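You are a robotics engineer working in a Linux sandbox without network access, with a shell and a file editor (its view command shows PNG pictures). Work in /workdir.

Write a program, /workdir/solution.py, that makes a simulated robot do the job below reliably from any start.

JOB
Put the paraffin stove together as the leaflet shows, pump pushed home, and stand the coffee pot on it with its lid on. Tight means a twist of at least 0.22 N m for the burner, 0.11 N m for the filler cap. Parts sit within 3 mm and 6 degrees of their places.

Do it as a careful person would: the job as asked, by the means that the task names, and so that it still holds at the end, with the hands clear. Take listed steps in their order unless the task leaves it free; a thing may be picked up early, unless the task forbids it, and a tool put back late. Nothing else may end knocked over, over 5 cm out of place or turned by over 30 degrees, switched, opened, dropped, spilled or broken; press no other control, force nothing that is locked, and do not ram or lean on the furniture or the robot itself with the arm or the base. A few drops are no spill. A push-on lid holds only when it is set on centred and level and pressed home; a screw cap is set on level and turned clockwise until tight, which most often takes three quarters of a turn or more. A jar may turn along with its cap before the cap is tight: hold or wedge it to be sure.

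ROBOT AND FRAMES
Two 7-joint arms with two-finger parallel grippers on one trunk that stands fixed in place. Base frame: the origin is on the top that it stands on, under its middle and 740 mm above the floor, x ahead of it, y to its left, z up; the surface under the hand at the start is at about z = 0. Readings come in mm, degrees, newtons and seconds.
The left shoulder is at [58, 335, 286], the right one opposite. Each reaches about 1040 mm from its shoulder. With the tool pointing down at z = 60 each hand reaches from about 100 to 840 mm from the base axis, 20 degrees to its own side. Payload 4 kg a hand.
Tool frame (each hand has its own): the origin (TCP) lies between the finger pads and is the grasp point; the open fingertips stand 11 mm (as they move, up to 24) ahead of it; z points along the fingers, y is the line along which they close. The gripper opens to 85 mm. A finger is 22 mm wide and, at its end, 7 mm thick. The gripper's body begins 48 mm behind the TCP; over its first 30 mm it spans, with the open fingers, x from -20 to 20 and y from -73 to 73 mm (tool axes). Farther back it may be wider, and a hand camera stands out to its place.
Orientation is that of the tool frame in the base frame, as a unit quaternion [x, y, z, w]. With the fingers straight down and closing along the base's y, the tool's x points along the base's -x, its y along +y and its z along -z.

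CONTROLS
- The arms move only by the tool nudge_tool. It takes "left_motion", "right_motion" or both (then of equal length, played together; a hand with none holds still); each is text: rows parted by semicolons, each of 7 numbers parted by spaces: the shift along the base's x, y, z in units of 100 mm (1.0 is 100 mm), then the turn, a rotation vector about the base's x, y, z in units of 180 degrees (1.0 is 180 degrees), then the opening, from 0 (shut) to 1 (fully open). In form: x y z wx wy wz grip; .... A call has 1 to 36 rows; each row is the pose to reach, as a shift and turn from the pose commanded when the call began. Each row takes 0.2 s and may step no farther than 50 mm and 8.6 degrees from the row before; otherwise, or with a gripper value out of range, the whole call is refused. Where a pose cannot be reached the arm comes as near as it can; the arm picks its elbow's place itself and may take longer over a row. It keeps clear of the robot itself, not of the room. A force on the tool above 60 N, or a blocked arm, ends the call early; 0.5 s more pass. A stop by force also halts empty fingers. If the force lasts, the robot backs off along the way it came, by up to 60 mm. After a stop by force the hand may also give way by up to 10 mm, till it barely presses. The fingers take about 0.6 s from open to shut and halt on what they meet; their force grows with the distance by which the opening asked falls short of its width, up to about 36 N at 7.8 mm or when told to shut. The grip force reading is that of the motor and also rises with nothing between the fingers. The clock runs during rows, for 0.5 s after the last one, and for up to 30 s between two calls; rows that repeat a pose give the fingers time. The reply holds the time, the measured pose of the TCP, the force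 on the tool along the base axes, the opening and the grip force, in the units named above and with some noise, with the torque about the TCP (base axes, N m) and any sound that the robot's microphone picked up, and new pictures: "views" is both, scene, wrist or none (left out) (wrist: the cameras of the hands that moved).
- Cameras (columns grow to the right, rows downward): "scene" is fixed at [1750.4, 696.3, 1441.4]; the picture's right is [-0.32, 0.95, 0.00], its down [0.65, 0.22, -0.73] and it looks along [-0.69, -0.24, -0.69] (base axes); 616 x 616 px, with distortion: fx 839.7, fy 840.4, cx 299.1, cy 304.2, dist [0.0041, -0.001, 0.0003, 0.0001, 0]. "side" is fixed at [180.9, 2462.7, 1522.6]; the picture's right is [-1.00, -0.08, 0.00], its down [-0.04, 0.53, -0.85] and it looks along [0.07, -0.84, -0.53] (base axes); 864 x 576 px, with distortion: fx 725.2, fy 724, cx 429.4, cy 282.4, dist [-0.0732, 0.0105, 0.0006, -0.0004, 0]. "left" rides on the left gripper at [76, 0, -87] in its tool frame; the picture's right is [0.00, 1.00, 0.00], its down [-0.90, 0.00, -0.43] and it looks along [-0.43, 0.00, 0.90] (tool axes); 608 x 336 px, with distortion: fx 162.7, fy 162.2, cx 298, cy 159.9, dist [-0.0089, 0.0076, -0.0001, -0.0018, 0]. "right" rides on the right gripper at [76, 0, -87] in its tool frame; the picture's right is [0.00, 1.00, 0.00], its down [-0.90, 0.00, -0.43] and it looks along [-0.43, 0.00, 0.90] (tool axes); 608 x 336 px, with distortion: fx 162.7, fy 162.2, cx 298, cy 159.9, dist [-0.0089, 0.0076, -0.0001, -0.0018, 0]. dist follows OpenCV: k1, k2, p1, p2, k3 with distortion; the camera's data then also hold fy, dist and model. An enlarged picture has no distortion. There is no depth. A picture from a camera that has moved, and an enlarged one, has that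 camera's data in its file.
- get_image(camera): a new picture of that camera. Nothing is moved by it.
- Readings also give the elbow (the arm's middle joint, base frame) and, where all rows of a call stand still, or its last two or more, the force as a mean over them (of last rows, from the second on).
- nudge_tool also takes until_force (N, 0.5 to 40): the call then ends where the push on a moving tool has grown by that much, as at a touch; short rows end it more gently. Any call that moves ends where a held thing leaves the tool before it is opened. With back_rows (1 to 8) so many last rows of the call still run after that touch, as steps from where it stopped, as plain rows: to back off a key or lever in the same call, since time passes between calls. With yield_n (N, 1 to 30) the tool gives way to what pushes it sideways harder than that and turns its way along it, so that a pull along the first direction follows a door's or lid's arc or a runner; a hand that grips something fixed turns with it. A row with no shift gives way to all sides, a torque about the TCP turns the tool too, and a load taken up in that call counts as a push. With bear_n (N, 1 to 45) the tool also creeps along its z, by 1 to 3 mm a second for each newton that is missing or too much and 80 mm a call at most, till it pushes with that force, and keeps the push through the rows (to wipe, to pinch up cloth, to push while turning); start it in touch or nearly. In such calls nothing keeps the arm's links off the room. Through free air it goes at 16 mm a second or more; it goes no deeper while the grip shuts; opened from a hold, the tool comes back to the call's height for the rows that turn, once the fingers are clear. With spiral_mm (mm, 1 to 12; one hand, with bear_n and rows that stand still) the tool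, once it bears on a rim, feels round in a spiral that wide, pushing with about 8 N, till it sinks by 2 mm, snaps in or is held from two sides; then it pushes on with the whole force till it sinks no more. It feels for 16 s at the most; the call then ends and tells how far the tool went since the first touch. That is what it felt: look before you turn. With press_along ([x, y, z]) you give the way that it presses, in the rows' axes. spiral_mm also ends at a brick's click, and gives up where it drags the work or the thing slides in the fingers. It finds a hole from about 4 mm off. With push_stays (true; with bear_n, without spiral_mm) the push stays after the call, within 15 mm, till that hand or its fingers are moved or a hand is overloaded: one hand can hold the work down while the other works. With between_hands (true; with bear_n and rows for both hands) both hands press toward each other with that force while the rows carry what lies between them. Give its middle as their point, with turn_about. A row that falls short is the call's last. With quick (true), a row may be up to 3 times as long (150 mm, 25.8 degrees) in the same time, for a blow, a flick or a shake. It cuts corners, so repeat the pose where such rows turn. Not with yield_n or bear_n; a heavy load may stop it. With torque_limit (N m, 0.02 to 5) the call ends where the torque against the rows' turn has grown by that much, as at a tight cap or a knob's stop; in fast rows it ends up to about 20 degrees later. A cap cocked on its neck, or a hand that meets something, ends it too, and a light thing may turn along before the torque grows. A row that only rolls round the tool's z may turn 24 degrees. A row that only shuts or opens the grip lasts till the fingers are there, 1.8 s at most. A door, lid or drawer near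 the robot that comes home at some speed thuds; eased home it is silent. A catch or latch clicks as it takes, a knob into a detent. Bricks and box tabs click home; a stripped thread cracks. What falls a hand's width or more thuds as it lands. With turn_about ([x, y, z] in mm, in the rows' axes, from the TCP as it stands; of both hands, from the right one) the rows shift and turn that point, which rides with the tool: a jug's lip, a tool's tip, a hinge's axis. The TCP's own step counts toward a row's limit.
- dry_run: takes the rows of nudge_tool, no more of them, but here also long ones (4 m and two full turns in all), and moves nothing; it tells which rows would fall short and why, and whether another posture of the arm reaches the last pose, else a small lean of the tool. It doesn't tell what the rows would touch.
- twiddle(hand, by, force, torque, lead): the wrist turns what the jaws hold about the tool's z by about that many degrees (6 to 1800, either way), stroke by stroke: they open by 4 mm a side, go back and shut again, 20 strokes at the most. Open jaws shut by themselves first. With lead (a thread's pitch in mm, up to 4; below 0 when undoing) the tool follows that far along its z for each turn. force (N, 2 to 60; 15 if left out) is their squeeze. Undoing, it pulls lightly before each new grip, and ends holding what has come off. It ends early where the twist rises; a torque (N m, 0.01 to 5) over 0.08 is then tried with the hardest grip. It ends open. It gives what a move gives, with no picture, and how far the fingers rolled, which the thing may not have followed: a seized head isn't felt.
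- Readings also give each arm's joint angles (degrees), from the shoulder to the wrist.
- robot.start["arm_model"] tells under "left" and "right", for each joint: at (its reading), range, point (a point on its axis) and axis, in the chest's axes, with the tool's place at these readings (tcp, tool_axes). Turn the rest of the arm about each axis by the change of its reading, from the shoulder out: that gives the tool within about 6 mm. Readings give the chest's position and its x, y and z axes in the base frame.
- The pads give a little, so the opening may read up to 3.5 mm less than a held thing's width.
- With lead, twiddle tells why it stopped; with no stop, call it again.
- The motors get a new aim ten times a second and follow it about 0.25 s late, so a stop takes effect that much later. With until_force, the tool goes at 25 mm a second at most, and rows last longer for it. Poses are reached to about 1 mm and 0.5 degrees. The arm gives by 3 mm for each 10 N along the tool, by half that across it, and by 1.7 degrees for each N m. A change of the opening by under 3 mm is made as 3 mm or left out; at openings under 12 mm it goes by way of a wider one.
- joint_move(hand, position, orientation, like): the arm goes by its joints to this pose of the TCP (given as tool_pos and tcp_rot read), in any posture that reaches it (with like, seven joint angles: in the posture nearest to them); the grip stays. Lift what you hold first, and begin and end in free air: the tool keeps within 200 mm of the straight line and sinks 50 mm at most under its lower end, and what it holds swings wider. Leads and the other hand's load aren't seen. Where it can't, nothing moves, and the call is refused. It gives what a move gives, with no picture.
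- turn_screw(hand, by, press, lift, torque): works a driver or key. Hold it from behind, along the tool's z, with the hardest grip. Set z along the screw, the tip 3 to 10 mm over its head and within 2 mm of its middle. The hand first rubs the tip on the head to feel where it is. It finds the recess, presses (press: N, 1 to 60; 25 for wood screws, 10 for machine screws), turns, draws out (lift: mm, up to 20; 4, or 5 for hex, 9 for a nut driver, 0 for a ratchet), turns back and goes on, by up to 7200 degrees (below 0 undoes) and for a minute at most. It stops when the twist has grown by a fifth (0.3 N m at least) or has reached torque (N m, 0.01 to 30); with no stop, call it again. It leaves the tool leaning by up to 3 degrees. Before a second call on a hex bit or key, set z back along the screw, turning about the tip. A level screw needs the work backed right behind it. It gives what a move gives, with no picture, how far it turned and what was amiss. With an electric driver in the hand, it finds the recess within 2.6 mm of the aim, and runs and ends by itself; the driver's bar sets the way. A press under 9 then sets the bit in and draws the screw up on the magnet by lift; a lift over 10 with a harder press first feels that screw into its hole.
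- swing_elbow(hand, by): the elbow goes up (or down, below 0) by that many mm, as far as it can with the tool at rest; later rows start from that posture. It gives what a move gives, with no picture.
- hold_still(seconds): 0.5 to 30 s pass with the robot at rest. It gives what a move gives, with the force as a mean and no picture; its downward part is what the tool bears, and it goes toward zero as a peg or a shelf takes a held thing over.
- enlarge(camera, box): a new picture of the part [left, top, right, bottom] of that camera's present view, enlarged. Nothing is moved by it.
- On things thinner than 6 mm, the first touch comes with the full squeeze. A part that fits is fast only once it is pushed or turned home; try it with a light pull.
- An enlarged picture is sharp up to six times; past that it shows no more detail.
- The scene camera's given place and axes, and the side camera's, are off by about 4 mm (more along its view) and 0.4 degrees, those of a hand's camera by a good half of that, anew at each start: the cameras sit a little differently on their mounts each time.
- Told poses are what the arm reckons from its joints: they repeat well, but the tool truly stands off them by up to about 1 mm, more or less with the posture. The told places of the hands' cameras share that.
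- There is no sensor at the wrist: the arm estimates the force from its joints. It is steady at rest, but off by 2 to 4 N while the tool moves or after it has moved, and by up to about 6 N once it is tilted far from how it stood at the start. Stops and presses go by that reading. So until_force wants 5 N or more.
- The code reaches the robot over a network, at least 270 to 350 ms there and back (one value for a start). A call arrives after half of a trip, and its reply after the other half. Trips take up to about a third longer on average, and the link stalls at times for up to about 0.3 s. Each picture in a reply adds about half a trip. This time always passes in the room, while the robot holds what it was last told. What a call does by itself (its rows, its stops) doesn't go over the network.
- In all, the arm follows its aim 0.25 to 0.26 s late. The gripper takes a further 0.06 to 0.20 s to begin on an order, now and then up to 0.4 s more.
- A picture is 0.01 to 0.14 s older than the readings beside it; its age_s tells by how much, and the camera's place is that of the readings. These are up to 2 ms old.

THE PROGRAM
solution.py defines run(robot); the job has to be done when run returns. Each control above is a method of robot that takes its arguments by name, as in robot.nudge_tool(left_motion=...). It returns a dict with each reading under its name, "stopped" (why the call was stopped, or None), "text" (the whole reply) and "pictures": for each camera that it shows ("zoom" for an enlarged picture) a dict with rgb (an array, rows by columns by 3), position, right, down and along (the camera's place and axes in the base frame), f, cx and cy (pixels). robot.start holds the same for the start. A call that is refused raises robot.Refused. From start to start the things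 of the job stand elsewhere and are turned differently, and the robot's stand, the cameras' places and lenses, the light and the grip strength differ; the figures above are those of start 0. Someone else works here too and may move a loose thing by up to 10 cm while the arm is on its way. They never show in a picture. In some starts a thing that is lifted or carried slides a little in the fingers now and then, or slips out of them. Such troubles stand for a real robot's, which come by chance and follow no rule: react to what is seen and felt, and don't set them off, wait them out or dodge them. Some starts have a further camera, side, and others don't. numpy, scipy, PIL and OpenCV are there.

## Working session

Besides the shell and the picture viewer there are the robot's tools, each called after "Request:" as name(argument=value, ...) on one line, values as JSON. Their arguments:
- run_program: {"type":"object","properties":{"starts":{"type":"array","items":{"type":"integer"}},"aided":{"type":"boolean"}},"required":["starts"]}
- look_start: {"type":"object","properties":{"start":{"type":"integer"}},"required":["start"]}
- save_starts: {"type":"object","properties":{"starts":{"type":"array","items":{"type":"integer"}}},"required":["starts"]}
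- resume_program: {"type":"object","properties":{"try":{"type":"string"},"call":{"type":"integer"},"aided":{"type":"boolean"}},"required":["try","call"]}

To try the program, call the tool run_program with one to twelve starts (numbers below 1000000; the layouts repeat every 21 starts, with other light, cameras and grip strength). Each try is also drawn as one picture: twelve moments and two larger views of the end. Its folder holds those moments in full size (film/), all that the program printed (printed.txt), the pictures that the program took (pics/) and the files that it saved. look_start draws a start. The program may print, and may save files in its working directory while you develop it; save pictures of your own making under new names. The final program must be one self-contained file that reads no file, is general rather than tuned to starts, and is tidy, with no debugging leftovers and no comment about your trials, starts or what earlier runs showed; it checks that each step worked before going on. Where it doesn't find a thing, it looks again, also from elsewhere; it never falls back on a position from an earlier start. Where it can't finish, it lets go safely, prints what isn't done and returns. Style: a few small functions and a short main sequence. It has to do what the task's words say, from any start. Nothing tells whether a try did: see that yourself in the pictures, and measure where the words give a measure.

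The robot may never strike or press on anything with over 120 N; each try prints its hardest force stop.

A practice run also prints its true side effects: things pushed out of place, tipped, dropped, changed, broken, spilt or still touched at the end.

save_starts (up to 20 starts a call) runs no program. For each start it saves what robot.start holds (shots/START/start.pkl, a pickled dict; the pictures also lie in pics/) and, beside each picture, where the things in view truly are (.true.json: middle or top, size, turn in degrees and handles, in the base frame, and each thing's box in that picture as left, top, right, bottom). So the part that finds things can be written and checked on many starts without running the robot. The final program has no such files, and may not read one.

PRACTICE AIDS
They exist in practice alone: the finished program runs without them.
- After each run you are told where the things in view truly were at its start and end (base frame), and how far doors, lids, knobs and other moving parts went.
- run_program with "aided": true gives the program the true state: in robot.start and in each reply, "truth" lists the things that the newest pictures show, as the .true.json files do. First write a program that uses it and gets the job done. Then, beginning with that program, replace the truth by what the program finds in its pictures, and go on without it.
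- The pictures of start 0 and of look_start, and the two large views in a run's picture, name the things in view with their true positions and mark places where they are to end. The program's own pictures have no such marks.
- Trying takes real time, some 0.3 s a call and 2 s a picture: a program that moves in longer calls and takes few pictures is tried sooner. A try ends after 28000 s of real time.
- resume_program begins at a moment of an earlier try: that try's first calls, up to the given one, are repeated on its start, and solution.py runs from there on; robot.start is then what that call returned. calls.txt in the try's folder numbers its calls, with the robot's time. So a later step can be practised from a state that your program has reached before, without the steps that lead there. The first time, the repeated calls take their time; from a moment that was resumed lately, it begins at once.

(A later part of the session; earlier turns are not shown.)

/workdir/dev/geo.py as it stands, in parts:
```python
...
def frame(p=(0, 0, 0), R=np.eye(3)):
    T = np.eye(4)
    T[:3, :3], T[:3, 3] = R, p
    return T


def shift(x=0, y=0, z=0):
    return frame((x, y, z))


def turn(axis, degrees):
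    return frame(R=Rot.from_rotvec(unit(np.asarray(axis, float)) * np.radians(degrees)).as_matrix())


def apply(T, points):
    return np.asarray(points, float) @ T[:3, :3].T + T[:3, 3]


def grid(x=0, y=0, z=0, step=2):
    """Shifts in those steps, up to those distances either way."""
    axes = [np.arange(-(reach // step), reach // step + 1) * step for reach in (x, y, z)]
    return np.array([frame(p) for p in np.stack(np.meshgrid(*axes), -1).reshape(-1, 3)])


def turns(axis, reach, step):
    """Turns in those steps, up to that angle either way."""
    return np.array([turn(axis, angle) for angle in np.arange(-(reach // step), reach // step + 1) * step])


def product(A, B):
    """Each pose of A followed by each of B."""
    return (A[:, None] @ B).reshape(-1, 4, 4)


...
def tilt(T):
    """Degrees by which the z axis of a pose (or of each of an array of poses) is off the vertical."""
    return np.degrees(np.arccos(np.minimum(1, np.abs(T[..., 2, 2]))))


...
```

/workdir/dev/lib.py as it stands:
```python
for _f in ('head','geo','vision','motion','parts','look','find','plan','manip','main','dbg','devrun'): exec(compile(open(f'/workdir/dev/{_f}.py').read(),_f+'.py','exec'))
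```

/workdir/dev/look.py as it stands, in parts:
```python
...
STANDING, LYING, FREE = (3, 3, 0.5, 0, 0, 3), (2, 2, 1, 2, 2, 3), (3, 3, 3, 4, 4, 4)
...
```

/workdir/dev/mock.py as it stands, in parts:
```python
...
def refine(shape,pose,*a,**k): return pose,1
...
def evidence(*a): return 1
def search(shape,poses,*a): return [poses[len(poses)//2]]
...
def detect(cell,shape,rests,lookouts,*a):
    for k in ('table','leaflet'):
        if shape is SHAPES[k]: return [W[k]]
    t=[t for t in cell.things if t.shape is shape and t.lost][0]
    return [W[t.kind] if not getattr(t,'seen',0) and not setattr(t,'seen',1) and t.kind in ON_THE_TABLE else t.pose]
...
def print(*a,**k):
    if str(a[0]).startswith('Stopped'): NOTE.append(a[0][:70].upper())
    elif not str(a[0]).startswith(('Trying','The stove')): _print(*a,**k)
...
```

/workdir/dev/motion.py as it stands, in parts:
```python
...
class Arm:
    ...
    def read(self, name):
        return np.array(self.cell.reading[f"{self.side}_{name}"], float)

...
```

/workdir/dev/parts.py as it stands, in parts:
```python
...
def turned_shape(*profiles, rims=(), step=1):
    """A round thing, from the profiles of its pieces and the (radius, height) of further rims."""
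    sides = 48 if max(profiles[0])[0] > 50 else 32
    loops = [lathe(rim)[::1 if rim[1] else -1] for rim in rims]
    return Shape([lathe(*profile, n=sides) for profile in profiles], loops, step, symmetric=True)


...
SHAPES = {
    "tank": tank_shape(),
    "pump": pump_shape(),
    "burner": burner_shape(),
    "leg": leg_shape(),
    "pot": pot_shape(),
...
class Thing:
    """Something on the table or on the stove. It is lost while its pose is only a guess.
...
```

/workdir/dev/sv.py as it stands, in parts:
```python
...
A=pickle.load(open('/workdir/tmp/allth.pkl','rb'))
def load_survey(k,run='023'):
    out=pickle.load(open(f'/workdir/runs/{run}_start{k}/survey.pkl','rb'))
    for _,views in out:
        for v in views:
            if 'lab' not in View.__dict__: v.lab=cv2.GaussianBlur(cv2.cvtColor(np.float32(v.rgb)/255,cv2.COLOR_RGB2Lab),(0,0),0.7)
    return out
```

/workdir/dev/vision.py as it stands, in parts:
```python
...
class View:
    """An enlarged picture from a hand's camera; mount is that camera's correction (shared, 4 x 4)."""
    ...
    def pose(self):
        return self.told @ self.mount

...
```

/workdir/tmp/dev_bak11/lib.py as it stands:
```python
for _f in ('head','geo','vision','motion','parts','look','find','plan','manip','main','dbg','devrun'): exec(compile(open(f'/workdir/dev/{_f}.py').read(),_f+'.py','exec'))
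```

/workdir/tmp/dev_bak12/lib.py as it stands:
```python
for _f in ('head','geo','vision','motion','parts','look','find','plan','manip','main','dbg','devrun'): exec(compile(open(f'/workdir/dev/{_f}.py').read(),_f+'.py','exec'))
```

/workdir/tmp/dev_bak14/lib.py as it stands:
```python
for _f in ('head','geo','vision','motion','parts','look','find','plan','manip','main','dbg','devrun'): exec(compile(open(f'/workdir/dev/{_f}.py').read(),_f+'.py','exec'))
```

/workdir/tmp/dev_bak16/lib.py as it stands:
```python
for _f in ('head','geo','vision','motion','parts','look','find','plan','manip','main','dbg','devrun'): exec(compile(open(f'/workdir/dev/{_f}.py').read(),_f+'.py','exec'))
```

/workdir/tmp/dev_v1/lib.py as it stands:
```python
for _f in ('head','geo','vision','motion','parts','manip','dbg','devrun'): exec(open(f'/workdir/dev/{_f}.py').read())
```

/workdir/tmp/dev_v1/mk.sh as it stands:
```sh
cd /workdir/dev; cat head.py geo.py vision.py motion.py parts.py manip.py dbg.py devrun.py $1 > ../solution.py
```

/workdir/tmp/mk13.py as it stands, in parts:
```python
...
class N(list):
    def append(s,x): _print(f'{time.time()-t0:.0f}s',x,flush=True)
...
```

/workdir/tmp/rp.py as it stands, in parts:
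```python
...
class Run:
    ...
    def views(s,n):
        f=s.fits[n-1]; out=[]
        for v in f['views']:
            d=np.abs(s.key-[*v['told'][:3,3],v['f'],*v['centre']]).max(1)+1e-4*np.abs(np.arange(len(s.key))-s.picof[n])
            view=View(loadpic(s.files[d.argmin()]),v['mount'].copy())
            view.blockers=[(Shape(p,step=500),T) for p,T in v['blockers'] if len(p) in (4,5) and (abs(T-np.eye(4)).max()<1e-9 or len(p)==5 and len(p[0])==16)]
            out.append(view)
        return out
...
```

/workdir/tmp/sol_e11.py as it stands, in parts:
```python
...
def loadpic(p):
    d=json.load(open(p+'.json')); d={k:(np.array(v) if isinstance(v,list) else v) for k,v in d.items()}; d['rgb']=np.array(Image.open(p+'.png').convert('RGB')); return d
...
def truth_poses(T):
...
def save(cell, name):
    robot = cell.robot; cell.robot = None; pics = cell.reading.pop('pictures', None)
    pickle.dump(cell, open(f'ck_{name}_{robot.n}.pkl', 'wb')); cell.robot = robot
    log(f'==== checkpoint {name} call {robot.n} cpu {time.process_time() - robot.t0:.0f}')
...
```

View /workdir/runs/039_start320/film.png

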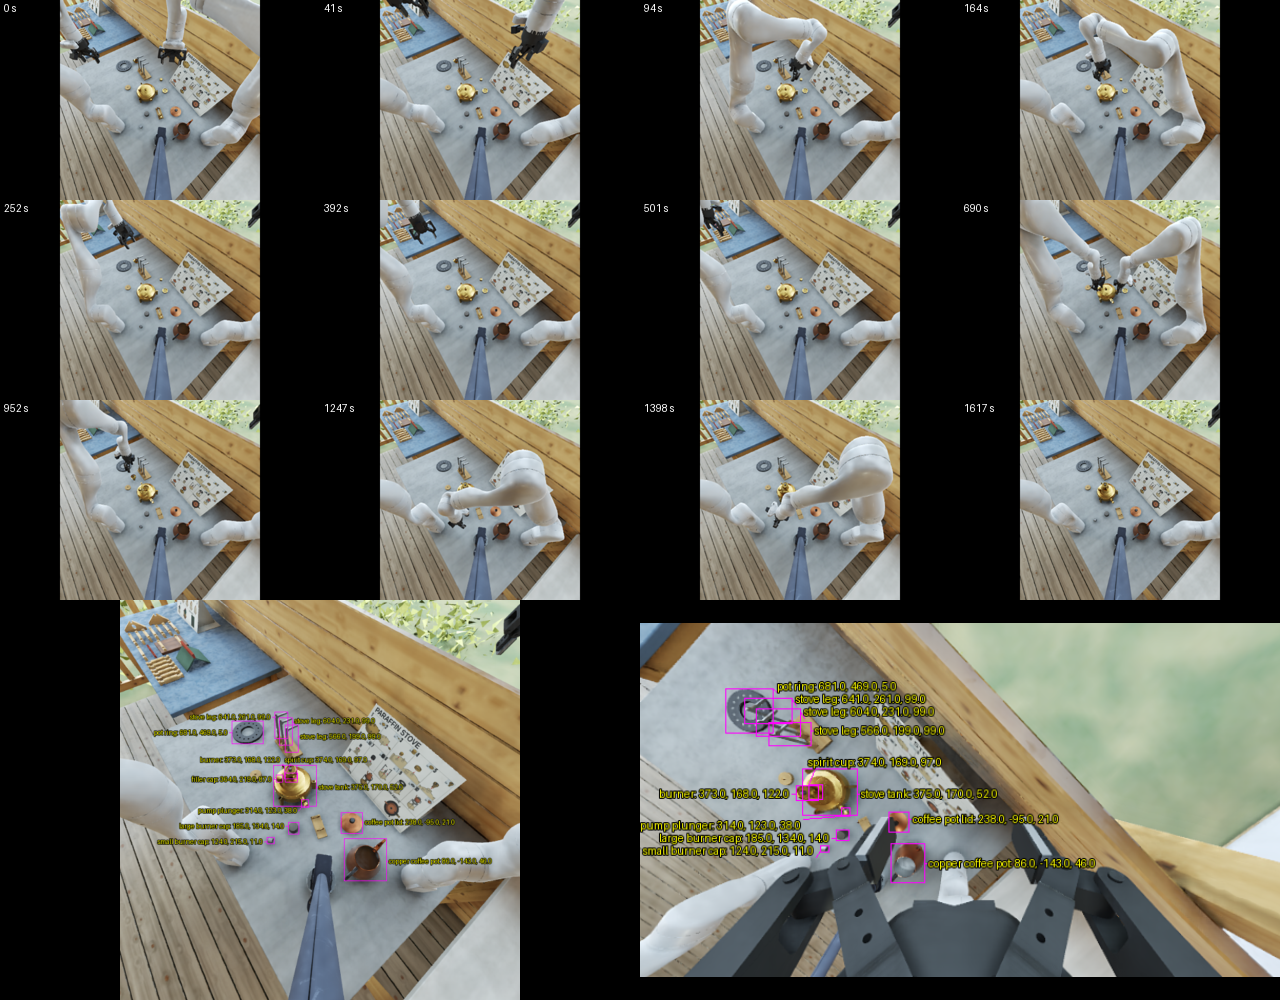

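```bash
cd /workdir; ls runs/039_start320/pics | grep png | tail -40 | tr '\n' ' '; python3 - <<'EOF'
from PIL import Image, ImageDraw
import glob
fs=sorted(glob.glob('runs/039_start320/pics/*_zoom.png'))[-29:][:16]
W,H=400,222
im=Image.new('RGB',(4*W,4*H))
for i,f in enumerate(fs):
    p=Image.open(f).convert('RGB').resize((W,H)); ImageDraw.Draw(p).text((3,3),f.split('/')[-1],fill=(255,0,0)); im.paste(p,((i%4)*W,(i//4)*H))
im.save('tmp/s320.png')
EOF
cat tmp/rp.py | head -60
```

```text
376_zoom.png 379_zoom.png 389_zoom.png 390_zoom.png 391_zoom.png 392_zoom.png 394_zoom.png 395_zoom.png 396_zoom.png 397_zoom.png 447_zoom.png 448_zoom.png 449_zoom.png 450_zoom.png 459_zoom.png 462_zoom.png 473_zoom.png 476_zoom.png 479_zoom.png 483_zoom.png 487_zoom.png 491_zoom.png 494_zoom.png 497_zoom.png 501_zoom.png 505_zoom.png 508_zoom.png 512_zoom.png 515_zoom.png 518_zoom.png 522_zoom.png 526_zoom.png 529_zoom.png 533_zoom.png 536_zoom.png 539_zoom.png 543_zoom.png 547_zoom.png 550_zoom.png 554_zoom.png exec(open('/workdir/dev/lib.py').read())
import re
LOG=open('/dev/null','w')
def keep(*a): pass
def nums(s): return [float(x) for x in s.split()]
def P(a,b): return frame(nums(a),Rot.from_euler('ZYX',nums(b),degrees=True).as_matrix())
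class C:
    hands=[]
    def the(s,k): return next(t for t in s.things if t.kind==k)
class Run:
    def __init__(s,run):
        s.d=f'/workdir/runs/{run}'; s.fits=[]
        with open(s.d+'/fits.pkl','rb') as f:
            while True:
                try: s.fits.append(pickle.load(f))
                except EOFError: break
        fs=sorted(glob.glob(s.d+'/pics/*_zoom.json'),key=lambda f:int(os.path.basename(f).split('_')[0]))
        J=[json.load(open(f)) for f in fs]; s.files=[f[:-5] for f in fs]; s.key=np.array([[*j['position'],j['f'],j['cx'],j['cy']] for j in J])
        s.lines=open(s.d+'/log.txt').read().split('\n')
        # fit number of every line
        n=0; s.nof=[]; s.picof={}; k=0
        for l in s.lines:
            if ' enlarge ' in l: k+=1
            if l.startswith(('   located','   mount')): n+=1; s.picof[n]=k
            s.nof.append(n)
        s.mounts=[P(a,b) for a,b in re.findall(r'mount \[([^\]]*)\] ypr \[([^\]]*)\]','\n'.join(s.lines))]
        shape=SHAPES['tank']; legs=[P(*re.search(r'deg \[([^\]]*)\] ypr \[([^\]]*)\]',l).groups()) for i,l in enumerate(s.lines) if l.startswith('== leg') and 'FAILED' not in s.lines[i+1]]
        s.legs=legs
        for i,st in enumerate(STEPS[:9]):
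            shape=shape.joined(SHAPES[st.kind],st.seat@legs[i-6] if st.kind=='leg' else st.seat)
        s.stove=shape
    def views(s,n):
        f=s.fits[n-1]; out=[]
        for v in f['views']:
            d=np.abs(s.key-[*v['told'][:3,3],v['f'],*v['centre']]).max(1)+1e-4*np.abs(np.arange(len(s.key))-s.picof[n])
            view=View(loadpic(s.files[d.argmin()]),v['mount'].copy())
            view.blockers=[(Shape(p,step=500),T) for p,T in v['blockers'] if len(p) in (4,5) and (abs(T-np.eye(4)).max()<1e-9 or len(p)==5 and len(p[0])==16)]
            out.append(view)
        return out
    def sits(s,kinds=('ring','pot')):
        for i,l in enumerate(s.lines):
            if l.startswith('== ') and l.split()[1] in kinds:
                yield l.split()[1],s.nof[i],np.array(nums(re.search(r'world \[([^\]]*)\]',l).group(1)))
END={221:((310.1,3.8),(310,3),(310,3)),223:((555.7,-10.6),(555,-13),(555,-11)),224:((218.9,79.4),(220,77),(218,78)),226:((439.7,-180.4),(439,-179),(440,-179)),
     229:((314.2,0.9),(313,2),(314,1)),231:((402.2,164.3),(403,163),(401,163)),232:((278.8,77.4),(279,78),(279,78)),235:((417.8,-40.2),(418,-40),(418,-39)),239:((160.9,81.1),(161,80),(161,81))}
```

View /workdir/tmp/s320.png

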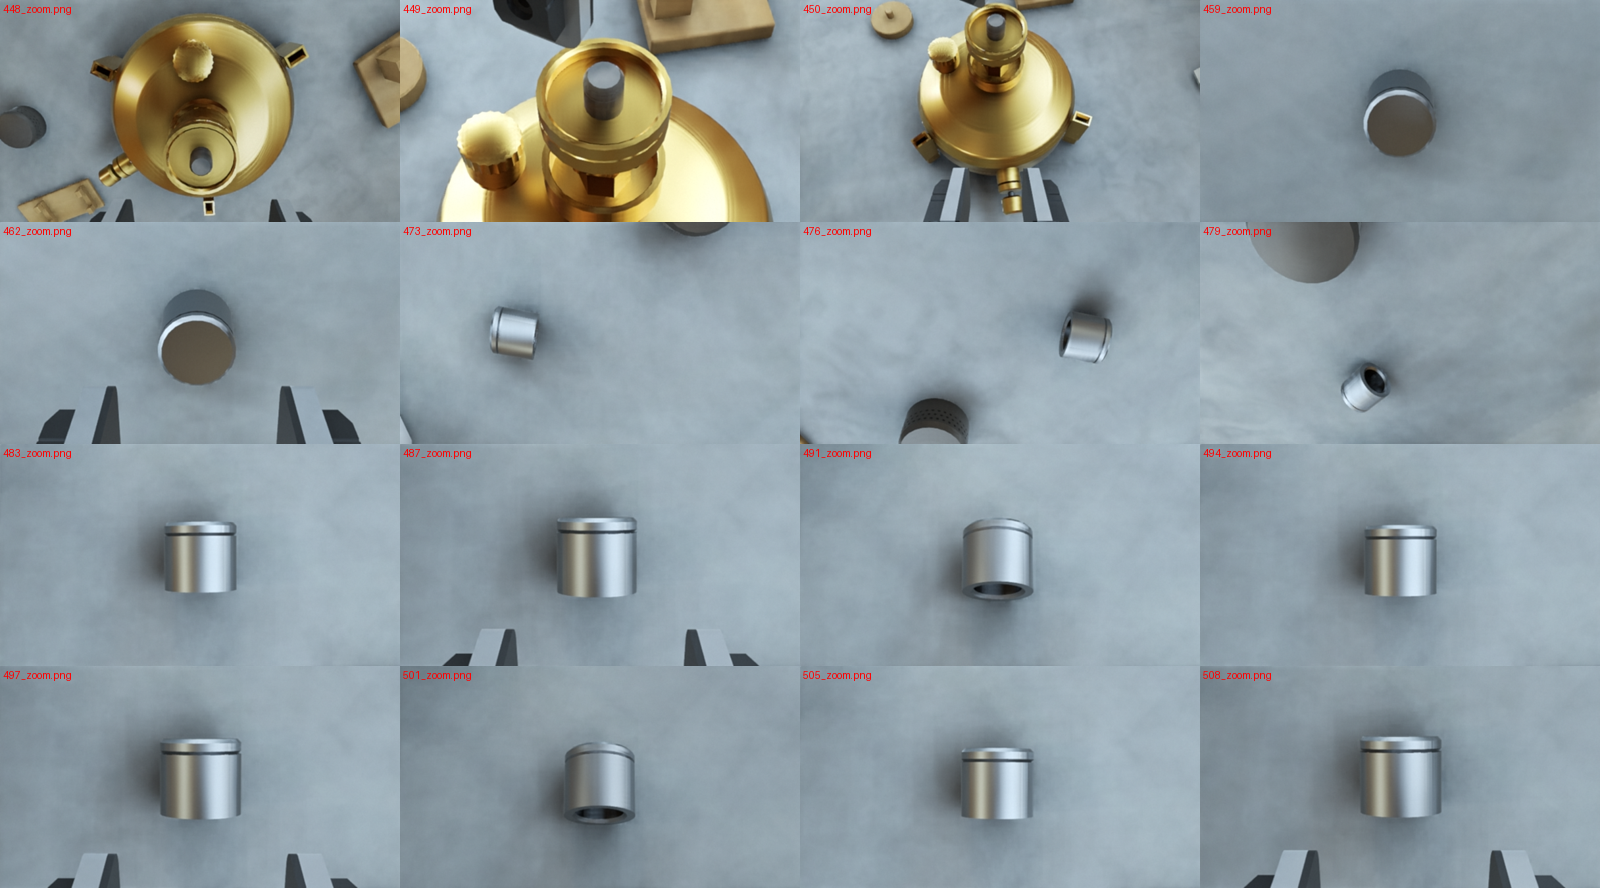

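```bash
cd /workdir; cat > tmp/flip.py <<'EOF'
exec(open('/workdir/dev/lib.py').read())
LOG=open('/dev/null','w')
def keep(*a): pass
d='runs/039_start320/pics/'
def fit(shape,v,p):
    about=frame(apply(p,shape.middle))
    moves=product(grid(14,14),turns(Z,12,2))
    s=search(shape,about@moves@inv(about)@p,[v],2,3)
    return max((refine(shape,q,[v],LYING,3,about) for q in s),key=lambda f:f[1])
shapes={'old':SHAPES['small cap'],
 'groove':turned_shape([(11, 0), (11, 16)],[(11,16.8),(11,18.6),(9.8,20.1)], rims=[(8.5, 0)]),
 'groove2':turned_shape([(11, 0), (11, 16.4)],[(11,16.4),(11,18.6),(9.8,20.1)], rims=[(9.8,20.11),(8.5, 0)])}
v=View(loadpic(d+'491_zoom'),np.eye(4)); sh=shapes['old']
base=frame((124,215,11))
cands=product(product(base@grid(10,10),turns(Z,180,3)),np.array([turn(X,90)@frame(-sh.middle)]))
vs=[View(loadpic(d+f'{n}_zoom'),np.eye(4)) for n in (491,501)]
p=search(sh,cands,vs,2,1)[0]; print(p.round(2))
for n in (473,476,479,483,487,491,494,497,501,505,508,512):
    v=View(loadpic(d+f'{n}_zoom'),np.eye(4)); out=[]
    for k,sh in shapes.items():
        a,s=fit(sh,v,p); about=frame(apply(a,sh.middle))
        b,t=refine(sh,a@sh.flip,[v],LYING,3,about)
        out.append(f'{k} {s:.2f}/{t:.2f} ev {evidence(sh,a,[v]):5.1f}/{evidence(sh,b,[v]):5.1f}')
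    print(n,' | '.join(out))
EOF
python3 tmp/flip.py
```

```text
[[ -0.98  -0.     0.21 121.91]
 [  0.21  -0.     0.98 205.17]
 [  0.     1.     0.    11.  ]
 [  0.     0.     0.     1.  ]]
473 old 0.44/0.42 ev  23.8/ 18.3 | groove 0.53/0.31 ev  43.8/  9.5 | groove2 0.51/0.34 ev  39.5/ 13.1
476 old 0.51/0.52 ev  36.9/ 35.0 | groove 0.57/0.36 ev  55.5/ 16.6 | groove2 0.51/0.40 ev  44.6/ 24.8
479 old 0.56/0.48 ev  43.4/ 31.1 | groove 0.57/0.50 ev  59.0/ 38.8 | groove2 0.55/0.42 ev  54.2/ 30.9
483 old 0.56/0.56 ev  31.3/ 31.0 | groove 0.61/0.35 ev  56.8/ 16.8 | groove2 0.55/0.41 ev  42.3/ 22.3
487 old 0.55/0.55 ev  28.8/ 30.9 | groove 0.62/0.41 ev  56.7/ 22.5 | groove2 0.58/0.43 ev  36.9/ 27.9
491 old 0.57/0.52 ev  43.1/ 35.5 | groove 0.62/0.39 ev  62.3/ 21.1 | groove2 0.57/0.42 ev  54.9/ 29.0
494 old 0.54/0.55 ev  29.8/ 30.0 | groove 0.64/0.35 ev  60.7/ 16.4 | groove2 0.55/0.41 ev  40.8/ 21.6
497 old 0.55/0.56 ev  26.6/ 35.0 | groove 0.65/0.42 ev  56.7/ 26.4 | groove2 0.58/0.43 ev  39.5/ 27.3
501 old 0.57/0.52 ev  41.6/ 33.8 | groove 0.61/0.39 ev  61.0/ 20.3 | groove2 0.56/0.41 ev  53.4/ 26.8
505 old 0.52/0.52 ev  27.6/ 26.9 | groove 0.53/0.33 ev  43.2/ 12.0 | groove2 0.55/0.38 ev  43.1/ 18.4
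508 old 0.46/0.54 ev  23.3/ 28.3 | groove 0.46/0.27 ev  33.7/  5.0 | groove2 0.58/0.43 ev  40.3/ 26.5
512 old 0.55/0.50 ev  39.9/ 32.2 | groove 0.60/0.38 ev  58.4/ 19.3 | groove2 0.56/0.39 ev  52.8/ 25.4
```

```bash
cd /workdir; python3 - <<'EOF'
from PIL import Image
im=Image.new('RGB',(1500,500))
for i,n in enumerate((487,491,462)):
    p=Image.open(f'runs/039_start320/pics/{n}_zoom.png').convert('RGB'); w,h=p.size
    im.paste(p.crop((w//2-90,h//2-90,w//2+90,h//2+90)).resize((500,500),Image.LANCZOS),(i*500,0))
im.save('tmp/s320b.png')
EOF
```

```text
(no output)
```

View /workdir/tmp/s320b.png

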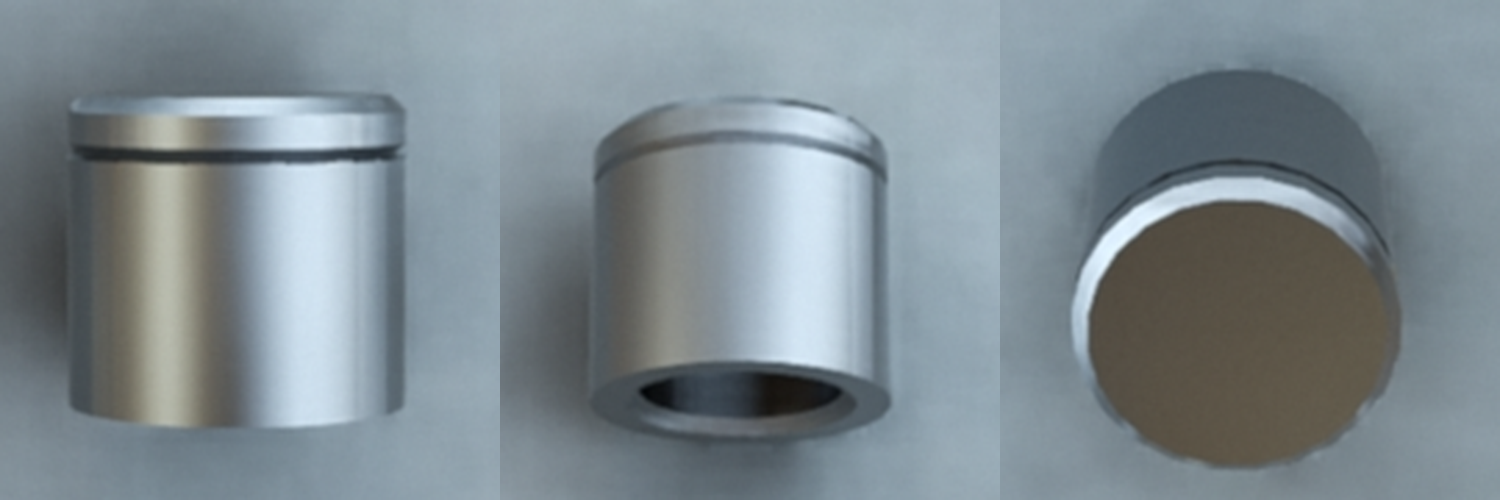

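```bash
cd /workdir; grep -c "other way round" runs/0[23]*/printed.txt | grep -v ":0"; grep -h "other way round" runs/0[23]*/printed.txt | sort | uniq -c; echo; for k in "filler cap" "spirit cup" "small cap" "large cap" ring lid pot leg burner pump tank; do echo "$k slipped: $(grep -h "$k slipped" runs/0{26,29,30,32,33,34,35,36,37,38,39}_*/printed.txt 2>/dev/null | wc -l)"; done; grep -h "Trying again" runs/0{35,36,37,38,39}_*/printed.txt | sort | uniq -c | sort -rn; ls runs | sed 's/_start.*//' | uniq -c | tail -16 | tr '\n' ' '
```

```text
runs/029_start132/printed.txt:2
runs/034_start205/printed.txt:5
runs/034_start211/printed.txt:2
runs/034_start212/printed.txt:9
runs/034_start217/printed.txt:2
runs/035_start226/printed.txt:1
runs/037_start273/printed.txt:1
runs/039_start320/printed.txt:14
     17 Trying again: the burner lies the other way round.
      3 Trying again: the filler cap lies the other way round.
     16 Trying again: the small cap lies the other way round.

filler cap slipped: 6
spirit cup slipped: 5
small cap slipped: 5
large cap slipped: 6
ring slipped: 3
lid slipped: 2
pot slipped: 4
leg slipped: 9
burner slipped: 12
pump slipped: 0
tank slipped: 1
     20 Trying again: the ring is not seen in the middle of its place.
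     14 Trying again: the small cap lies the other way round.
     12 Trying again: the pot is not seen in the middle of its place.
      7 Trying again: the pot is not where it was.
      7 Trying again: the leg slipped out of the fingers.
      5 Trying again: the burner is not where it was.
      4 Trying again: the small cap slipped out of the fingers.
      4 Trying again: the large cap slipped out of the fingers.
      4 Trying again: the filler cap slipped out of the fingers.
      4 Trying again: the filler cap is not where it was.
      3 Trying again: there is no room to put the leg down.
      3 Trying again: the spirit cup slipped out of the fingers.
      3 Trying again: the spirit cup is not where it was.
      3 Trying again: the right hand found no clear way.
      3 Trying again: the pot has slid in the fingers.
      3 Trying again: the leg has slid in the fingers.
      3 Trying again: the left hand missed the burner.
      3 Trying again: the burner slipped out of the fingers.
      2 Trying again: the lid slipped out of the fingers.
      2 Trying again: the left hand missed the pump.
      2 Trying again: the left hand missed the leg.
      2 Trying again: the large cap is not where it was.
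      2 Trying again: the filler cap lies the other way round.
      1 Trying again: the ring slipped out of the fingers.
      1 Trying again: the ring doesn't sit in its place.
      1 Trying again: the right hand missed the leg.
      1 Trying again: the pot could not be made out in the fingers.
      1 Trying again: the lid is not where it was.
      1 Trying again: the left hand missed the ring.
      1 Trying again: the left hand didn't get where it should.
      1 Trying again: the large cap doesn't sit in its place.
      1 Trying again: the burner has slid in the fingers.
      3 024       9 025       9 026       9 027       9 028       9 029       9 030       6 031       9 032       9 033       8 034       9 035       9 036       9 037       9 038       9 039 
```

```bash
cd /workdir; cat dev/e10.py; cat dev/mk.sh; cat dev/devrun.py | head -80
```

```text
# experiment: let parts fall on purpose, to practise the recoveries
ARMED = {}
_swing, _pick = Hand.swing, pick
def drop(hand):
    thing = hand.held; ARMED.pop(thing.kind)
    log('>>>> DROP', thing.kind, 'from', thing.middle.round())
    hand.held = None; hand.set_grip(min(FULL, hand.opening + 10)); hand.cell.call('hold_still', seconds=1.5); hand.set_grip(0)
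    thing.fell(hand.cell.obstacles(thing))
    raise Failed(f'the {thing.kind} was let fall')
def swing(hand, start, goal, splits=3):
    if hand.held and hand.held.kind in ARMED:
        for f in np.linspace(ARMED[hand.held.kind], 0, 4):
            mid = start + f * (goal - start)
            if norm((hand.forward(mid[None])[2][0] - hand.cell.the('tank').pose)[:2, 3]) > 130: break
        if f > 0: _swing(hand, start, mid)
        drop(hand)
    return _swing(hand, start, goal, splits)
Hand.swing = swing
def run(robot):
    robot = begin(robot)
    cell = Cell(robot); rng = np.random.default_rng(int(abs(sum(robot.start['right_tool_pos'])) * 10)); skip = set(); n = 0
    survey(cell)
    persist(cell, make_room, STEPS[0])
    for step in STEPS:
        if step.kind in skip or step.kind in ('spirit cup', 'burner', 'small cap', 'large cap', 'filler cap'): continue
        if n < 4 and rng.uniform() < 0.55:
            ARMED[step.kind] = rng.uniform(0.3, 1) * (rng.uniform() < 0.75); n += 1
        try:
            persist(cell, assemble, step)
        except Failed as e:
            log('>>>> GIVE UP', step.kind, e)
            clear_hands(cell)
            for h in cell.hands:
                if h.held: h.held = None; h.set_grip(FULL)
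            thing = cell.the(step.kind)
            if step.kind == 'pot' or any(t.lost for t in cell.things if t is not thing): break
            if thing.lost: cell.things.remove(thing)
            else: thing.kind += ' left'
            skip |= {'spirit cup': {'burner', 'small cap', 'large cap'}, 'burner': {'small cap', 'large cap'}, 'leg': {'ring', 'pot'}, 'ring': {'pot'}}.get(step.kind, set())
    if 'pot' not in skip:
        h = cell.hands[0]; h.other.park(); views = []; tank = cell.the('tank')
        for _ in range(2):
            if h.go_see(tank.middle + 70 * Z, 330, 55, views, cell.things): views.append(h.zoom(np.vstack([tank.corners, cell.the('pot').corners])))
        T, sc = refine(SHAPES['tank'], tank.pose, among_things(cell, tank, views), STANDING, 3)
        R, sr = refine(SHAPES['ring'], T @ shift(z=176), among_things(cell, tank, views), (3, 3, 1, 0, 0, 0), 4)
        P, sp = refine(SHAPES['pot'], T @ shift(z=186), views, (3, 3, 1, 0, 0, 2), 4)
        log('>>>> FINAL', (R - T)[:3, 3].round(1), (P - T)[:3, 3].round(1), np.round([sc, sr, sp], 2))
    clear_hands(cell)
    log('cpu', round(time.process_time() - robot.t0))
cd /workdir/dev; for f in head geo vision motion parts look find plan manip main; do cat $f.py; echo; echo; done > ../solution.py; cat dbg.py devrun.py $1 >> ../solution.py
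# ---- development only
LOG = None
def log(*a):
    print(*a, file=LOG, flush=True)
LAX = False
class Counted:
    def __init__(self, robot):
        self.robot, self.n, self.start, self.Refused, self.t0 = robot, 0, robot.start, robot.Refused, time.process_time()
        self.seen = {}
    def __getattr__(self, name):
        def call(**a):
            self.n += 1
            try: r = getattr(self.robot, name)(**a)
            except self.Refused as e:
                log(f'#{self.n} {name} REFUSED {e}'); raise
            sides = [s for s in ('left', 'right') if f'{s}_motion' in a or a.get('hand') == s]
            opts = {k: v for k, v in a.items() if k not in ('left_motion', 'right_motion', 'position', 'orientation', 'like', 'hand')}
            extra = [l for l in r.get('text', '').split('\n') if l and not l.startswith(('time:', 'left_', 'right_', 'chest ', 'head pan', 'hardest press', 'stops so far', 'left joints allow', 'right joints allow', 'truth'))]
            if name == 'enlarge': extra = []
            if name == 'dry_run': sides, extra = [], extra[:2]
            log(f'#{self.n} t={r.get("time")} {name} {opts or ""}', *[f'{s[0].upper()} p={r[s + "_tool_pos"]} F={r[s + "_contact_force"]} T={r[s + "_ft_torque"]} w={r[s + "_opening"]} g={r[s + "_finger_force"]}' + (f' q={np.round(r[s + "_joint angles"]).astype(int).tolist()}' if name == 'joint_move' else '') for s in sides], ' | '.join(extra)[:420])
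            for t in r.get('truth') or []:
                key = t['name'] if t['name'] != 'stove leg' else None; v = (*t['centre'], t['tilt'], t['yaw'] if 'tank' in t['name'] or 'coffee pot' == t['name'][-10:] or not key else 0)
                if v not in self.seen.get(key, [])[-(1 if key else 9):]:
                    self.seen.setdefault(key, []).append(v); log('#0 T', t['name'], *(int(x) for x in v))
            return r
        return call
def at(t, dx=0, z=0, dyaw=0): return shift(t['centre'][0], t['centre'][1], z) @ turn(Z, t['yaw'] + dyaw) @ shift(dx)
def truth_poses(T):
    W = {}
    for t in T:
        n = t['name']
        simple = {'spirit cup': 'spirit cup', 'small burner cap': 'small cap', 'large burner cap': 'large cap', 'filler cap': 'filler cap', 'burner peg': 'peg', 'pot ring': 'ring', 'coffee pot lid': 'lid', 'copper coffee pot': 'pot', 'stove leaflet': 'leaflet'}
        if n in simple: W[simple[n]] = at(t)
        elif n == 'stove tank': W['tank'] = at(t, 2.5)
        elif n == 'pump plunger': W['pump'] = at(t, -48, 20, -90) @ turn(Y, 90); W['pump rest'] = at(t, 0, 0, -90)
        elif n == 'burner': W['burner'] = frame(t['centre']) @ turn(Y, t['tilt']) @ shift(z=-29)
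        elif n == 'leg stand': W['leg stand'] = at(t, 0, 0, -90)
    if 'leg stand' not in W:
        L = [t for t in T if t['name'] == 'stove leg']; t = dict(L[0], centre=np.mean([l['centre'] for l in L], 0)); W['leg stand'] = at(t, 6)
    return W
def layout_of(start):
    A = pickle.load(open('/workdir/tmp/allth.pkl', 'rb'))
    k = min(A, key=lambda k: sum(norm(np.subtract(t['centre'], A[k][t['name']]['centre'])) if t['name'] in A[k] else 100 for t in start['truth'] if t['name'] != 'stove leg'))
    return k, list(A[k].values())
def truth_world(cell, T):
    W = truth_poses(T)
    cell.things = [Thing(k, p) for k, p in W.items()] + [Thing('leg', W['leg stand'] @ p) for p in LEG_PLACES]
    if 'peg' in W:
        P = W['peg']; cell.wall = np.r_[P[:2, 1], P[:2, 1] @ P[:2, 3] + 575]
def save(cell, name):
    robot = cell.robot; cell.robot = None; pics = cell.reading.pop('pictures', None)
    pickle.dump(cell, open(f'ck_{name}_{robot.n}.pkl', 'wb')); cell.robot = robot
    log(f'==== checkpoint {name} call {robot.n} cpu {time.process_time() - robot.t0:.0f}')
def restore(robot, pattern):
    f = sorted(glob.glob('/workdir/runs/' + pattern))[-1]
    cell = pickle.load(open(f, 'rb')); cell.robot = robot; robot.n = int(f.split('_')[-1][:-4]); cell.reading.update(robot.start)
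    for h in cell.hands:
        if not hasattr(h, 'aim'): h.aim = h.pose
    return cell
def begin(robot):
    global LOG
    import __main__
    for c in (Cell, Hand, Arm, Thing, Shape, View):
        c.__module__ = '__main__'; setattr(__main__, c.__name__, c)
    LOG = open('log.txt', 'w')
    return Counted(robot)
SHOT = [0]
def keep(name, views, items):
    SHOT[0] += 1
    with open('fits.pkl', 'ab') as f:
        pickle.dump(dict(n=SHOT[0], kind=name, pose=items[0][1], pieces=len(items[0][0].pieces), views=[dict(told=v.told, mount=v.mount.copy(), f=v.f, centre=v.centre, blockers=[(s.pieces, p) for s, p in v.blockers if len(s.pieces) < 12]) for v in views]), f)
    sheet([overlay(v, items) for v in views], f'fit{SHOT[0]:03d}_{name.replace(" ", "_")}.jpg')
```

```bash
cd /workdir; cat dev/sv.py; cat > tmp/capfit.py <<'EOF'
exec(open('/workdir/tmp/rp.py').read())
shapes={'old':SHAPES['small cap'],
 'groove':turned_shape([(11, 0), (11, 16)],[(11,16.8),(11,18.6),(9.8,20.1)], rims=[(8.5, 0)]),
 'groove+top':turned_shape([(11, 0), (11, 16)],[(11,16.8),(11,19),(10,20.1)], rims=[(10,20.11),(8.5, 0)])}
rows=[]
for d in sorted(glob.glob('runs/03[678]_start*')):
    try: r=Run(os.path.basename(d))
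    except Exception as e: print(d,e); continue
    for f in r.fits:
        if f['kind']!='small cap': continue
        vs=r.views(f['n']); p=f['pose']; row=[]
        held=p[2,3]>20
        spread=FREE if held or tilt(p)>1 else (3,3,0,0,0,0)
        for k,sh in shapes.items():
            q,s=refine(sh,p,vs,spread,3,frame(apply(p,sh.middle)))
            if k=='old': q0=q
            row+= [s,norm(apply(q,sh.middle)-apply(q0,sh.middle))]
        rows.append([held,len(vs),tilt(p)]+row)
rows=np.array(rows)
for held in (0,1):
    for nv in (1,2,3):
        m=rows[(rows[:,0]==held)&(rows[:,1]==nv)]
        if len(m): print('held',held,'views',nv,'n',len(m),'mean',m[:,3:].mean(0).round(2),'min',m[:,3::2].min(0).round(2),'p10',np.percentile(m[:,3::2],10,axis=0).round(2),'maxshift',m[:,4::2].max(0).round(2))
EOF
OMP_NUM_THREADS=1 python3 tmp/capfit.py
```

```text
exec(open('/workdir/dev/lib.py').read())
A=pickle.load(open('/workdir/tmp/allth.pkl','rb'))
def load_survey(k,run='023'):
    out=pickle.load(open(f'/workdir/runs/{run}_start{k}/survey.pkl','rb'))
    for _,views in out:
        for v in views:
            if 'lab' not in View.__dict__: v.lab=cv2.GaussianBlur(cv2.cvtColor(np.float32(v.rgb)/255,cv2.COLOR_RGB2Lab),(0,0),0.7)
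    return out
runs/037_start281 list index out of range
held 0 views 1 n 58 mean [0.6  0.   0.56 0.1  0.59 0.04] min [0.43 0.4  0.43] p10 [0.52 0.49 0.53] maxshift [0.   0.6  0.15]
held 0 views 2 n 28 mean [0.55 0.   0.56 0.16 0.57 0.12] min [0.23 0.25 0.26] p10 [0.47 0.47 0.47] maxshift [0.   0.72 0.6 ]
held 0 views 3 n 4 mean [0.49 0.   0.47 0.28 0.48 0.26] min [0.2  0.19 0.19] p10 [0.29 0.29 0.29] maxshift [0.   0.85 0.75]
held 1 views 2 n 79 mean [0.73 0.   0.71 0.11 0.72 0.03] min [0.65 0.61 0.63] p10 [0.68 0.66 0.66] maxshift [0.   0.21 0.11]
```

```bash
cd /workdir; sed -i "s/ 'groove2':.*/ 'groove+top':turned_shape([(11, 0), (11, 16)],[(11,16.8),(11,19),(10,20.1)], rims=[(10,20.11),(8.5, 0)])}/" tmp/flip.py; OMP_NUM_THREADS=1 python3 tmp/flip.py | tail -12 | cut -d'|' -f3; cat > tmp/capdet.py <<'EOF'
exec(open('/workdir/dev/sv.py').read())
LOG=open('/dev/null','w')
shapes={'old':SHAPES['small cap'],'new':turned_shape([(11, 0), (11, 16)],[(11,16.8),(11,19),(10,20.1)], rims=[(10,20.11),(8.5, 0)])}
class C: pass
for k in (0,3,4,5,9,10,13,15,17):
    sv=load_survey(k); W=truth_poses(list(A[k].values())); c=C(); c.hands=[]
    c.things=[Thing(n,p) for n,p in W.items() if n not in ('small cap','leaflet','pump','burner')]
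    c.table=W['peg']@shift(145,125)
    out=[]
    for name,sh in shapes.items():
        got=[]
        _r=ranked
        def ranked(f,t): got.extend(f); return _r(f,t)
        poses=detect(c,sh,[np.eye(4)],[v[1:] for _,v in sv]); ranked=_r
        t=W['small cap'][:2,3]
        good=[round(f.score,2) for f in got if norm(f.pose[:2,3]-t)<12]; bad=sorted([round(f.score,2) for f in got if norm(f.pose[:2,3]-t)>=12])[-2:]
        out.append(f"{name} rank {[i for i,p in enumerate(poses) if norm(p[:2,3]-t)<12][:1]} {np.array(good)} bad {np.array(bad)}")
    print(k,' | '.join(out),flush=True)
EOF
OMP_NUM_THREADS=1 python3 tmp/capdet.py
```

```text
 groove+top 0.53/0.31 ev  42.9/ 10.0
 groove+top 0.57/0.40 ev  55.4/ 27.1
 groove+top 0.57/0.41 ev  58.0/ 29.8
 groove+top 0.62/0.35 ev  57.5/ 17.3
 groove+top 0.62/0.41 ev  56.9/ 22.8
 groove+top 0.62/0.42 ev  61.7/ 29.0
 groove+top 0.64/0.35 ev  60.9/ 16.9
 groove+top 0.65/0.42 ev  56.1/ 27.0
 groove+top 0.60/0.41 ev  59.8/ 26.8
 groove+top 0.63/0.33 ev  58.7/ 14.0
 groove+top 0.64/0.42 ev  53.9/ 25.8
 groove+top 0.59/0.40 ev  57.0/ 25.3Traceback (most recent call last):
  File "/workdir/tmp/capdet.py", line 14, in <module>
    poses=detect(c,sh,[np.eye(4)],[v[1:] for _,v in sv]); ranked=_r
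  File "find.py", line 74, in detect
AttributeError: 'View' object has no attribute 'overlooked'
```

```bash
cd /workdir; sed -i "s/^        for v in views:/        for v in views:\n            v.overlooked=getattr(v,'overlooked',[])/" dev/sv.py; OMP_NUM_THREADS=1 python3 tmp/capdet.py
```

```text
0 old rank [0] [0.58 0.62 0.51 0.65 0.65 0.65] bad [0.52 0.53] | new rank [0] [0.6  0.6  0.63 0.64 0.56 0.63 0.6  0.36] bad [0.47 0.5 ]
3 old rank [1] [0.51 0.51 0.56 0.56] bad [0.56 0.57] | new rank [0] [0.52 0.59 0.31 0.52 0.52] bad [0.45 0.46]
4 old rank [0] [0.73 0.59 0.33 0.64 0.58] bad [0.46 0.53] | new rank [0] [0.62 0.62 0.64 0.54 0.62 0.54 0.53] bad [0.48 0.53]
5 old rank [0] [0.58 0.59 0.44 0.59] bad [0.52 0.55] | new rank [0] [0.63 0.63 0.63 0.58] bad [0.48 0.48]
9 old rank [0] [0.63 0.65 0.5  0.55] bad [0.46 0.5 ] | new rank [0] [0.63 0.64 0.4  0.52 0.52 0.61 0.61] bad [0.45 0.47]
10 old rank [2] [0.58 0.51] bad [0.57 0.65] | new rank [1] [0.56 0.56 0.5  0.39] bad [0.49 0.5 ]
13 old rank [0] [0.71 0.68 0.67 0.58 0.64] bad [0.47 0.49] | new rank [0] [0.71 0.6  0.59 0.58 0.39 0.59 0.56 0.48] bad [0.42 0.48]
15 old rank [0] [0.6  0.6  0.43 0.57 0.45] bad [0.43 0.47] | new rank [0] [0.61 0.61 0.61 0.42 0.57 0.42] bad [0.52 0.53]
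17 old rank [0] [0.65 0.51 0.57] bad [0.49 0.5 ] | new rank [0] [0.6  0.6  0.56 0.58] bad [0.48 0.49]
```

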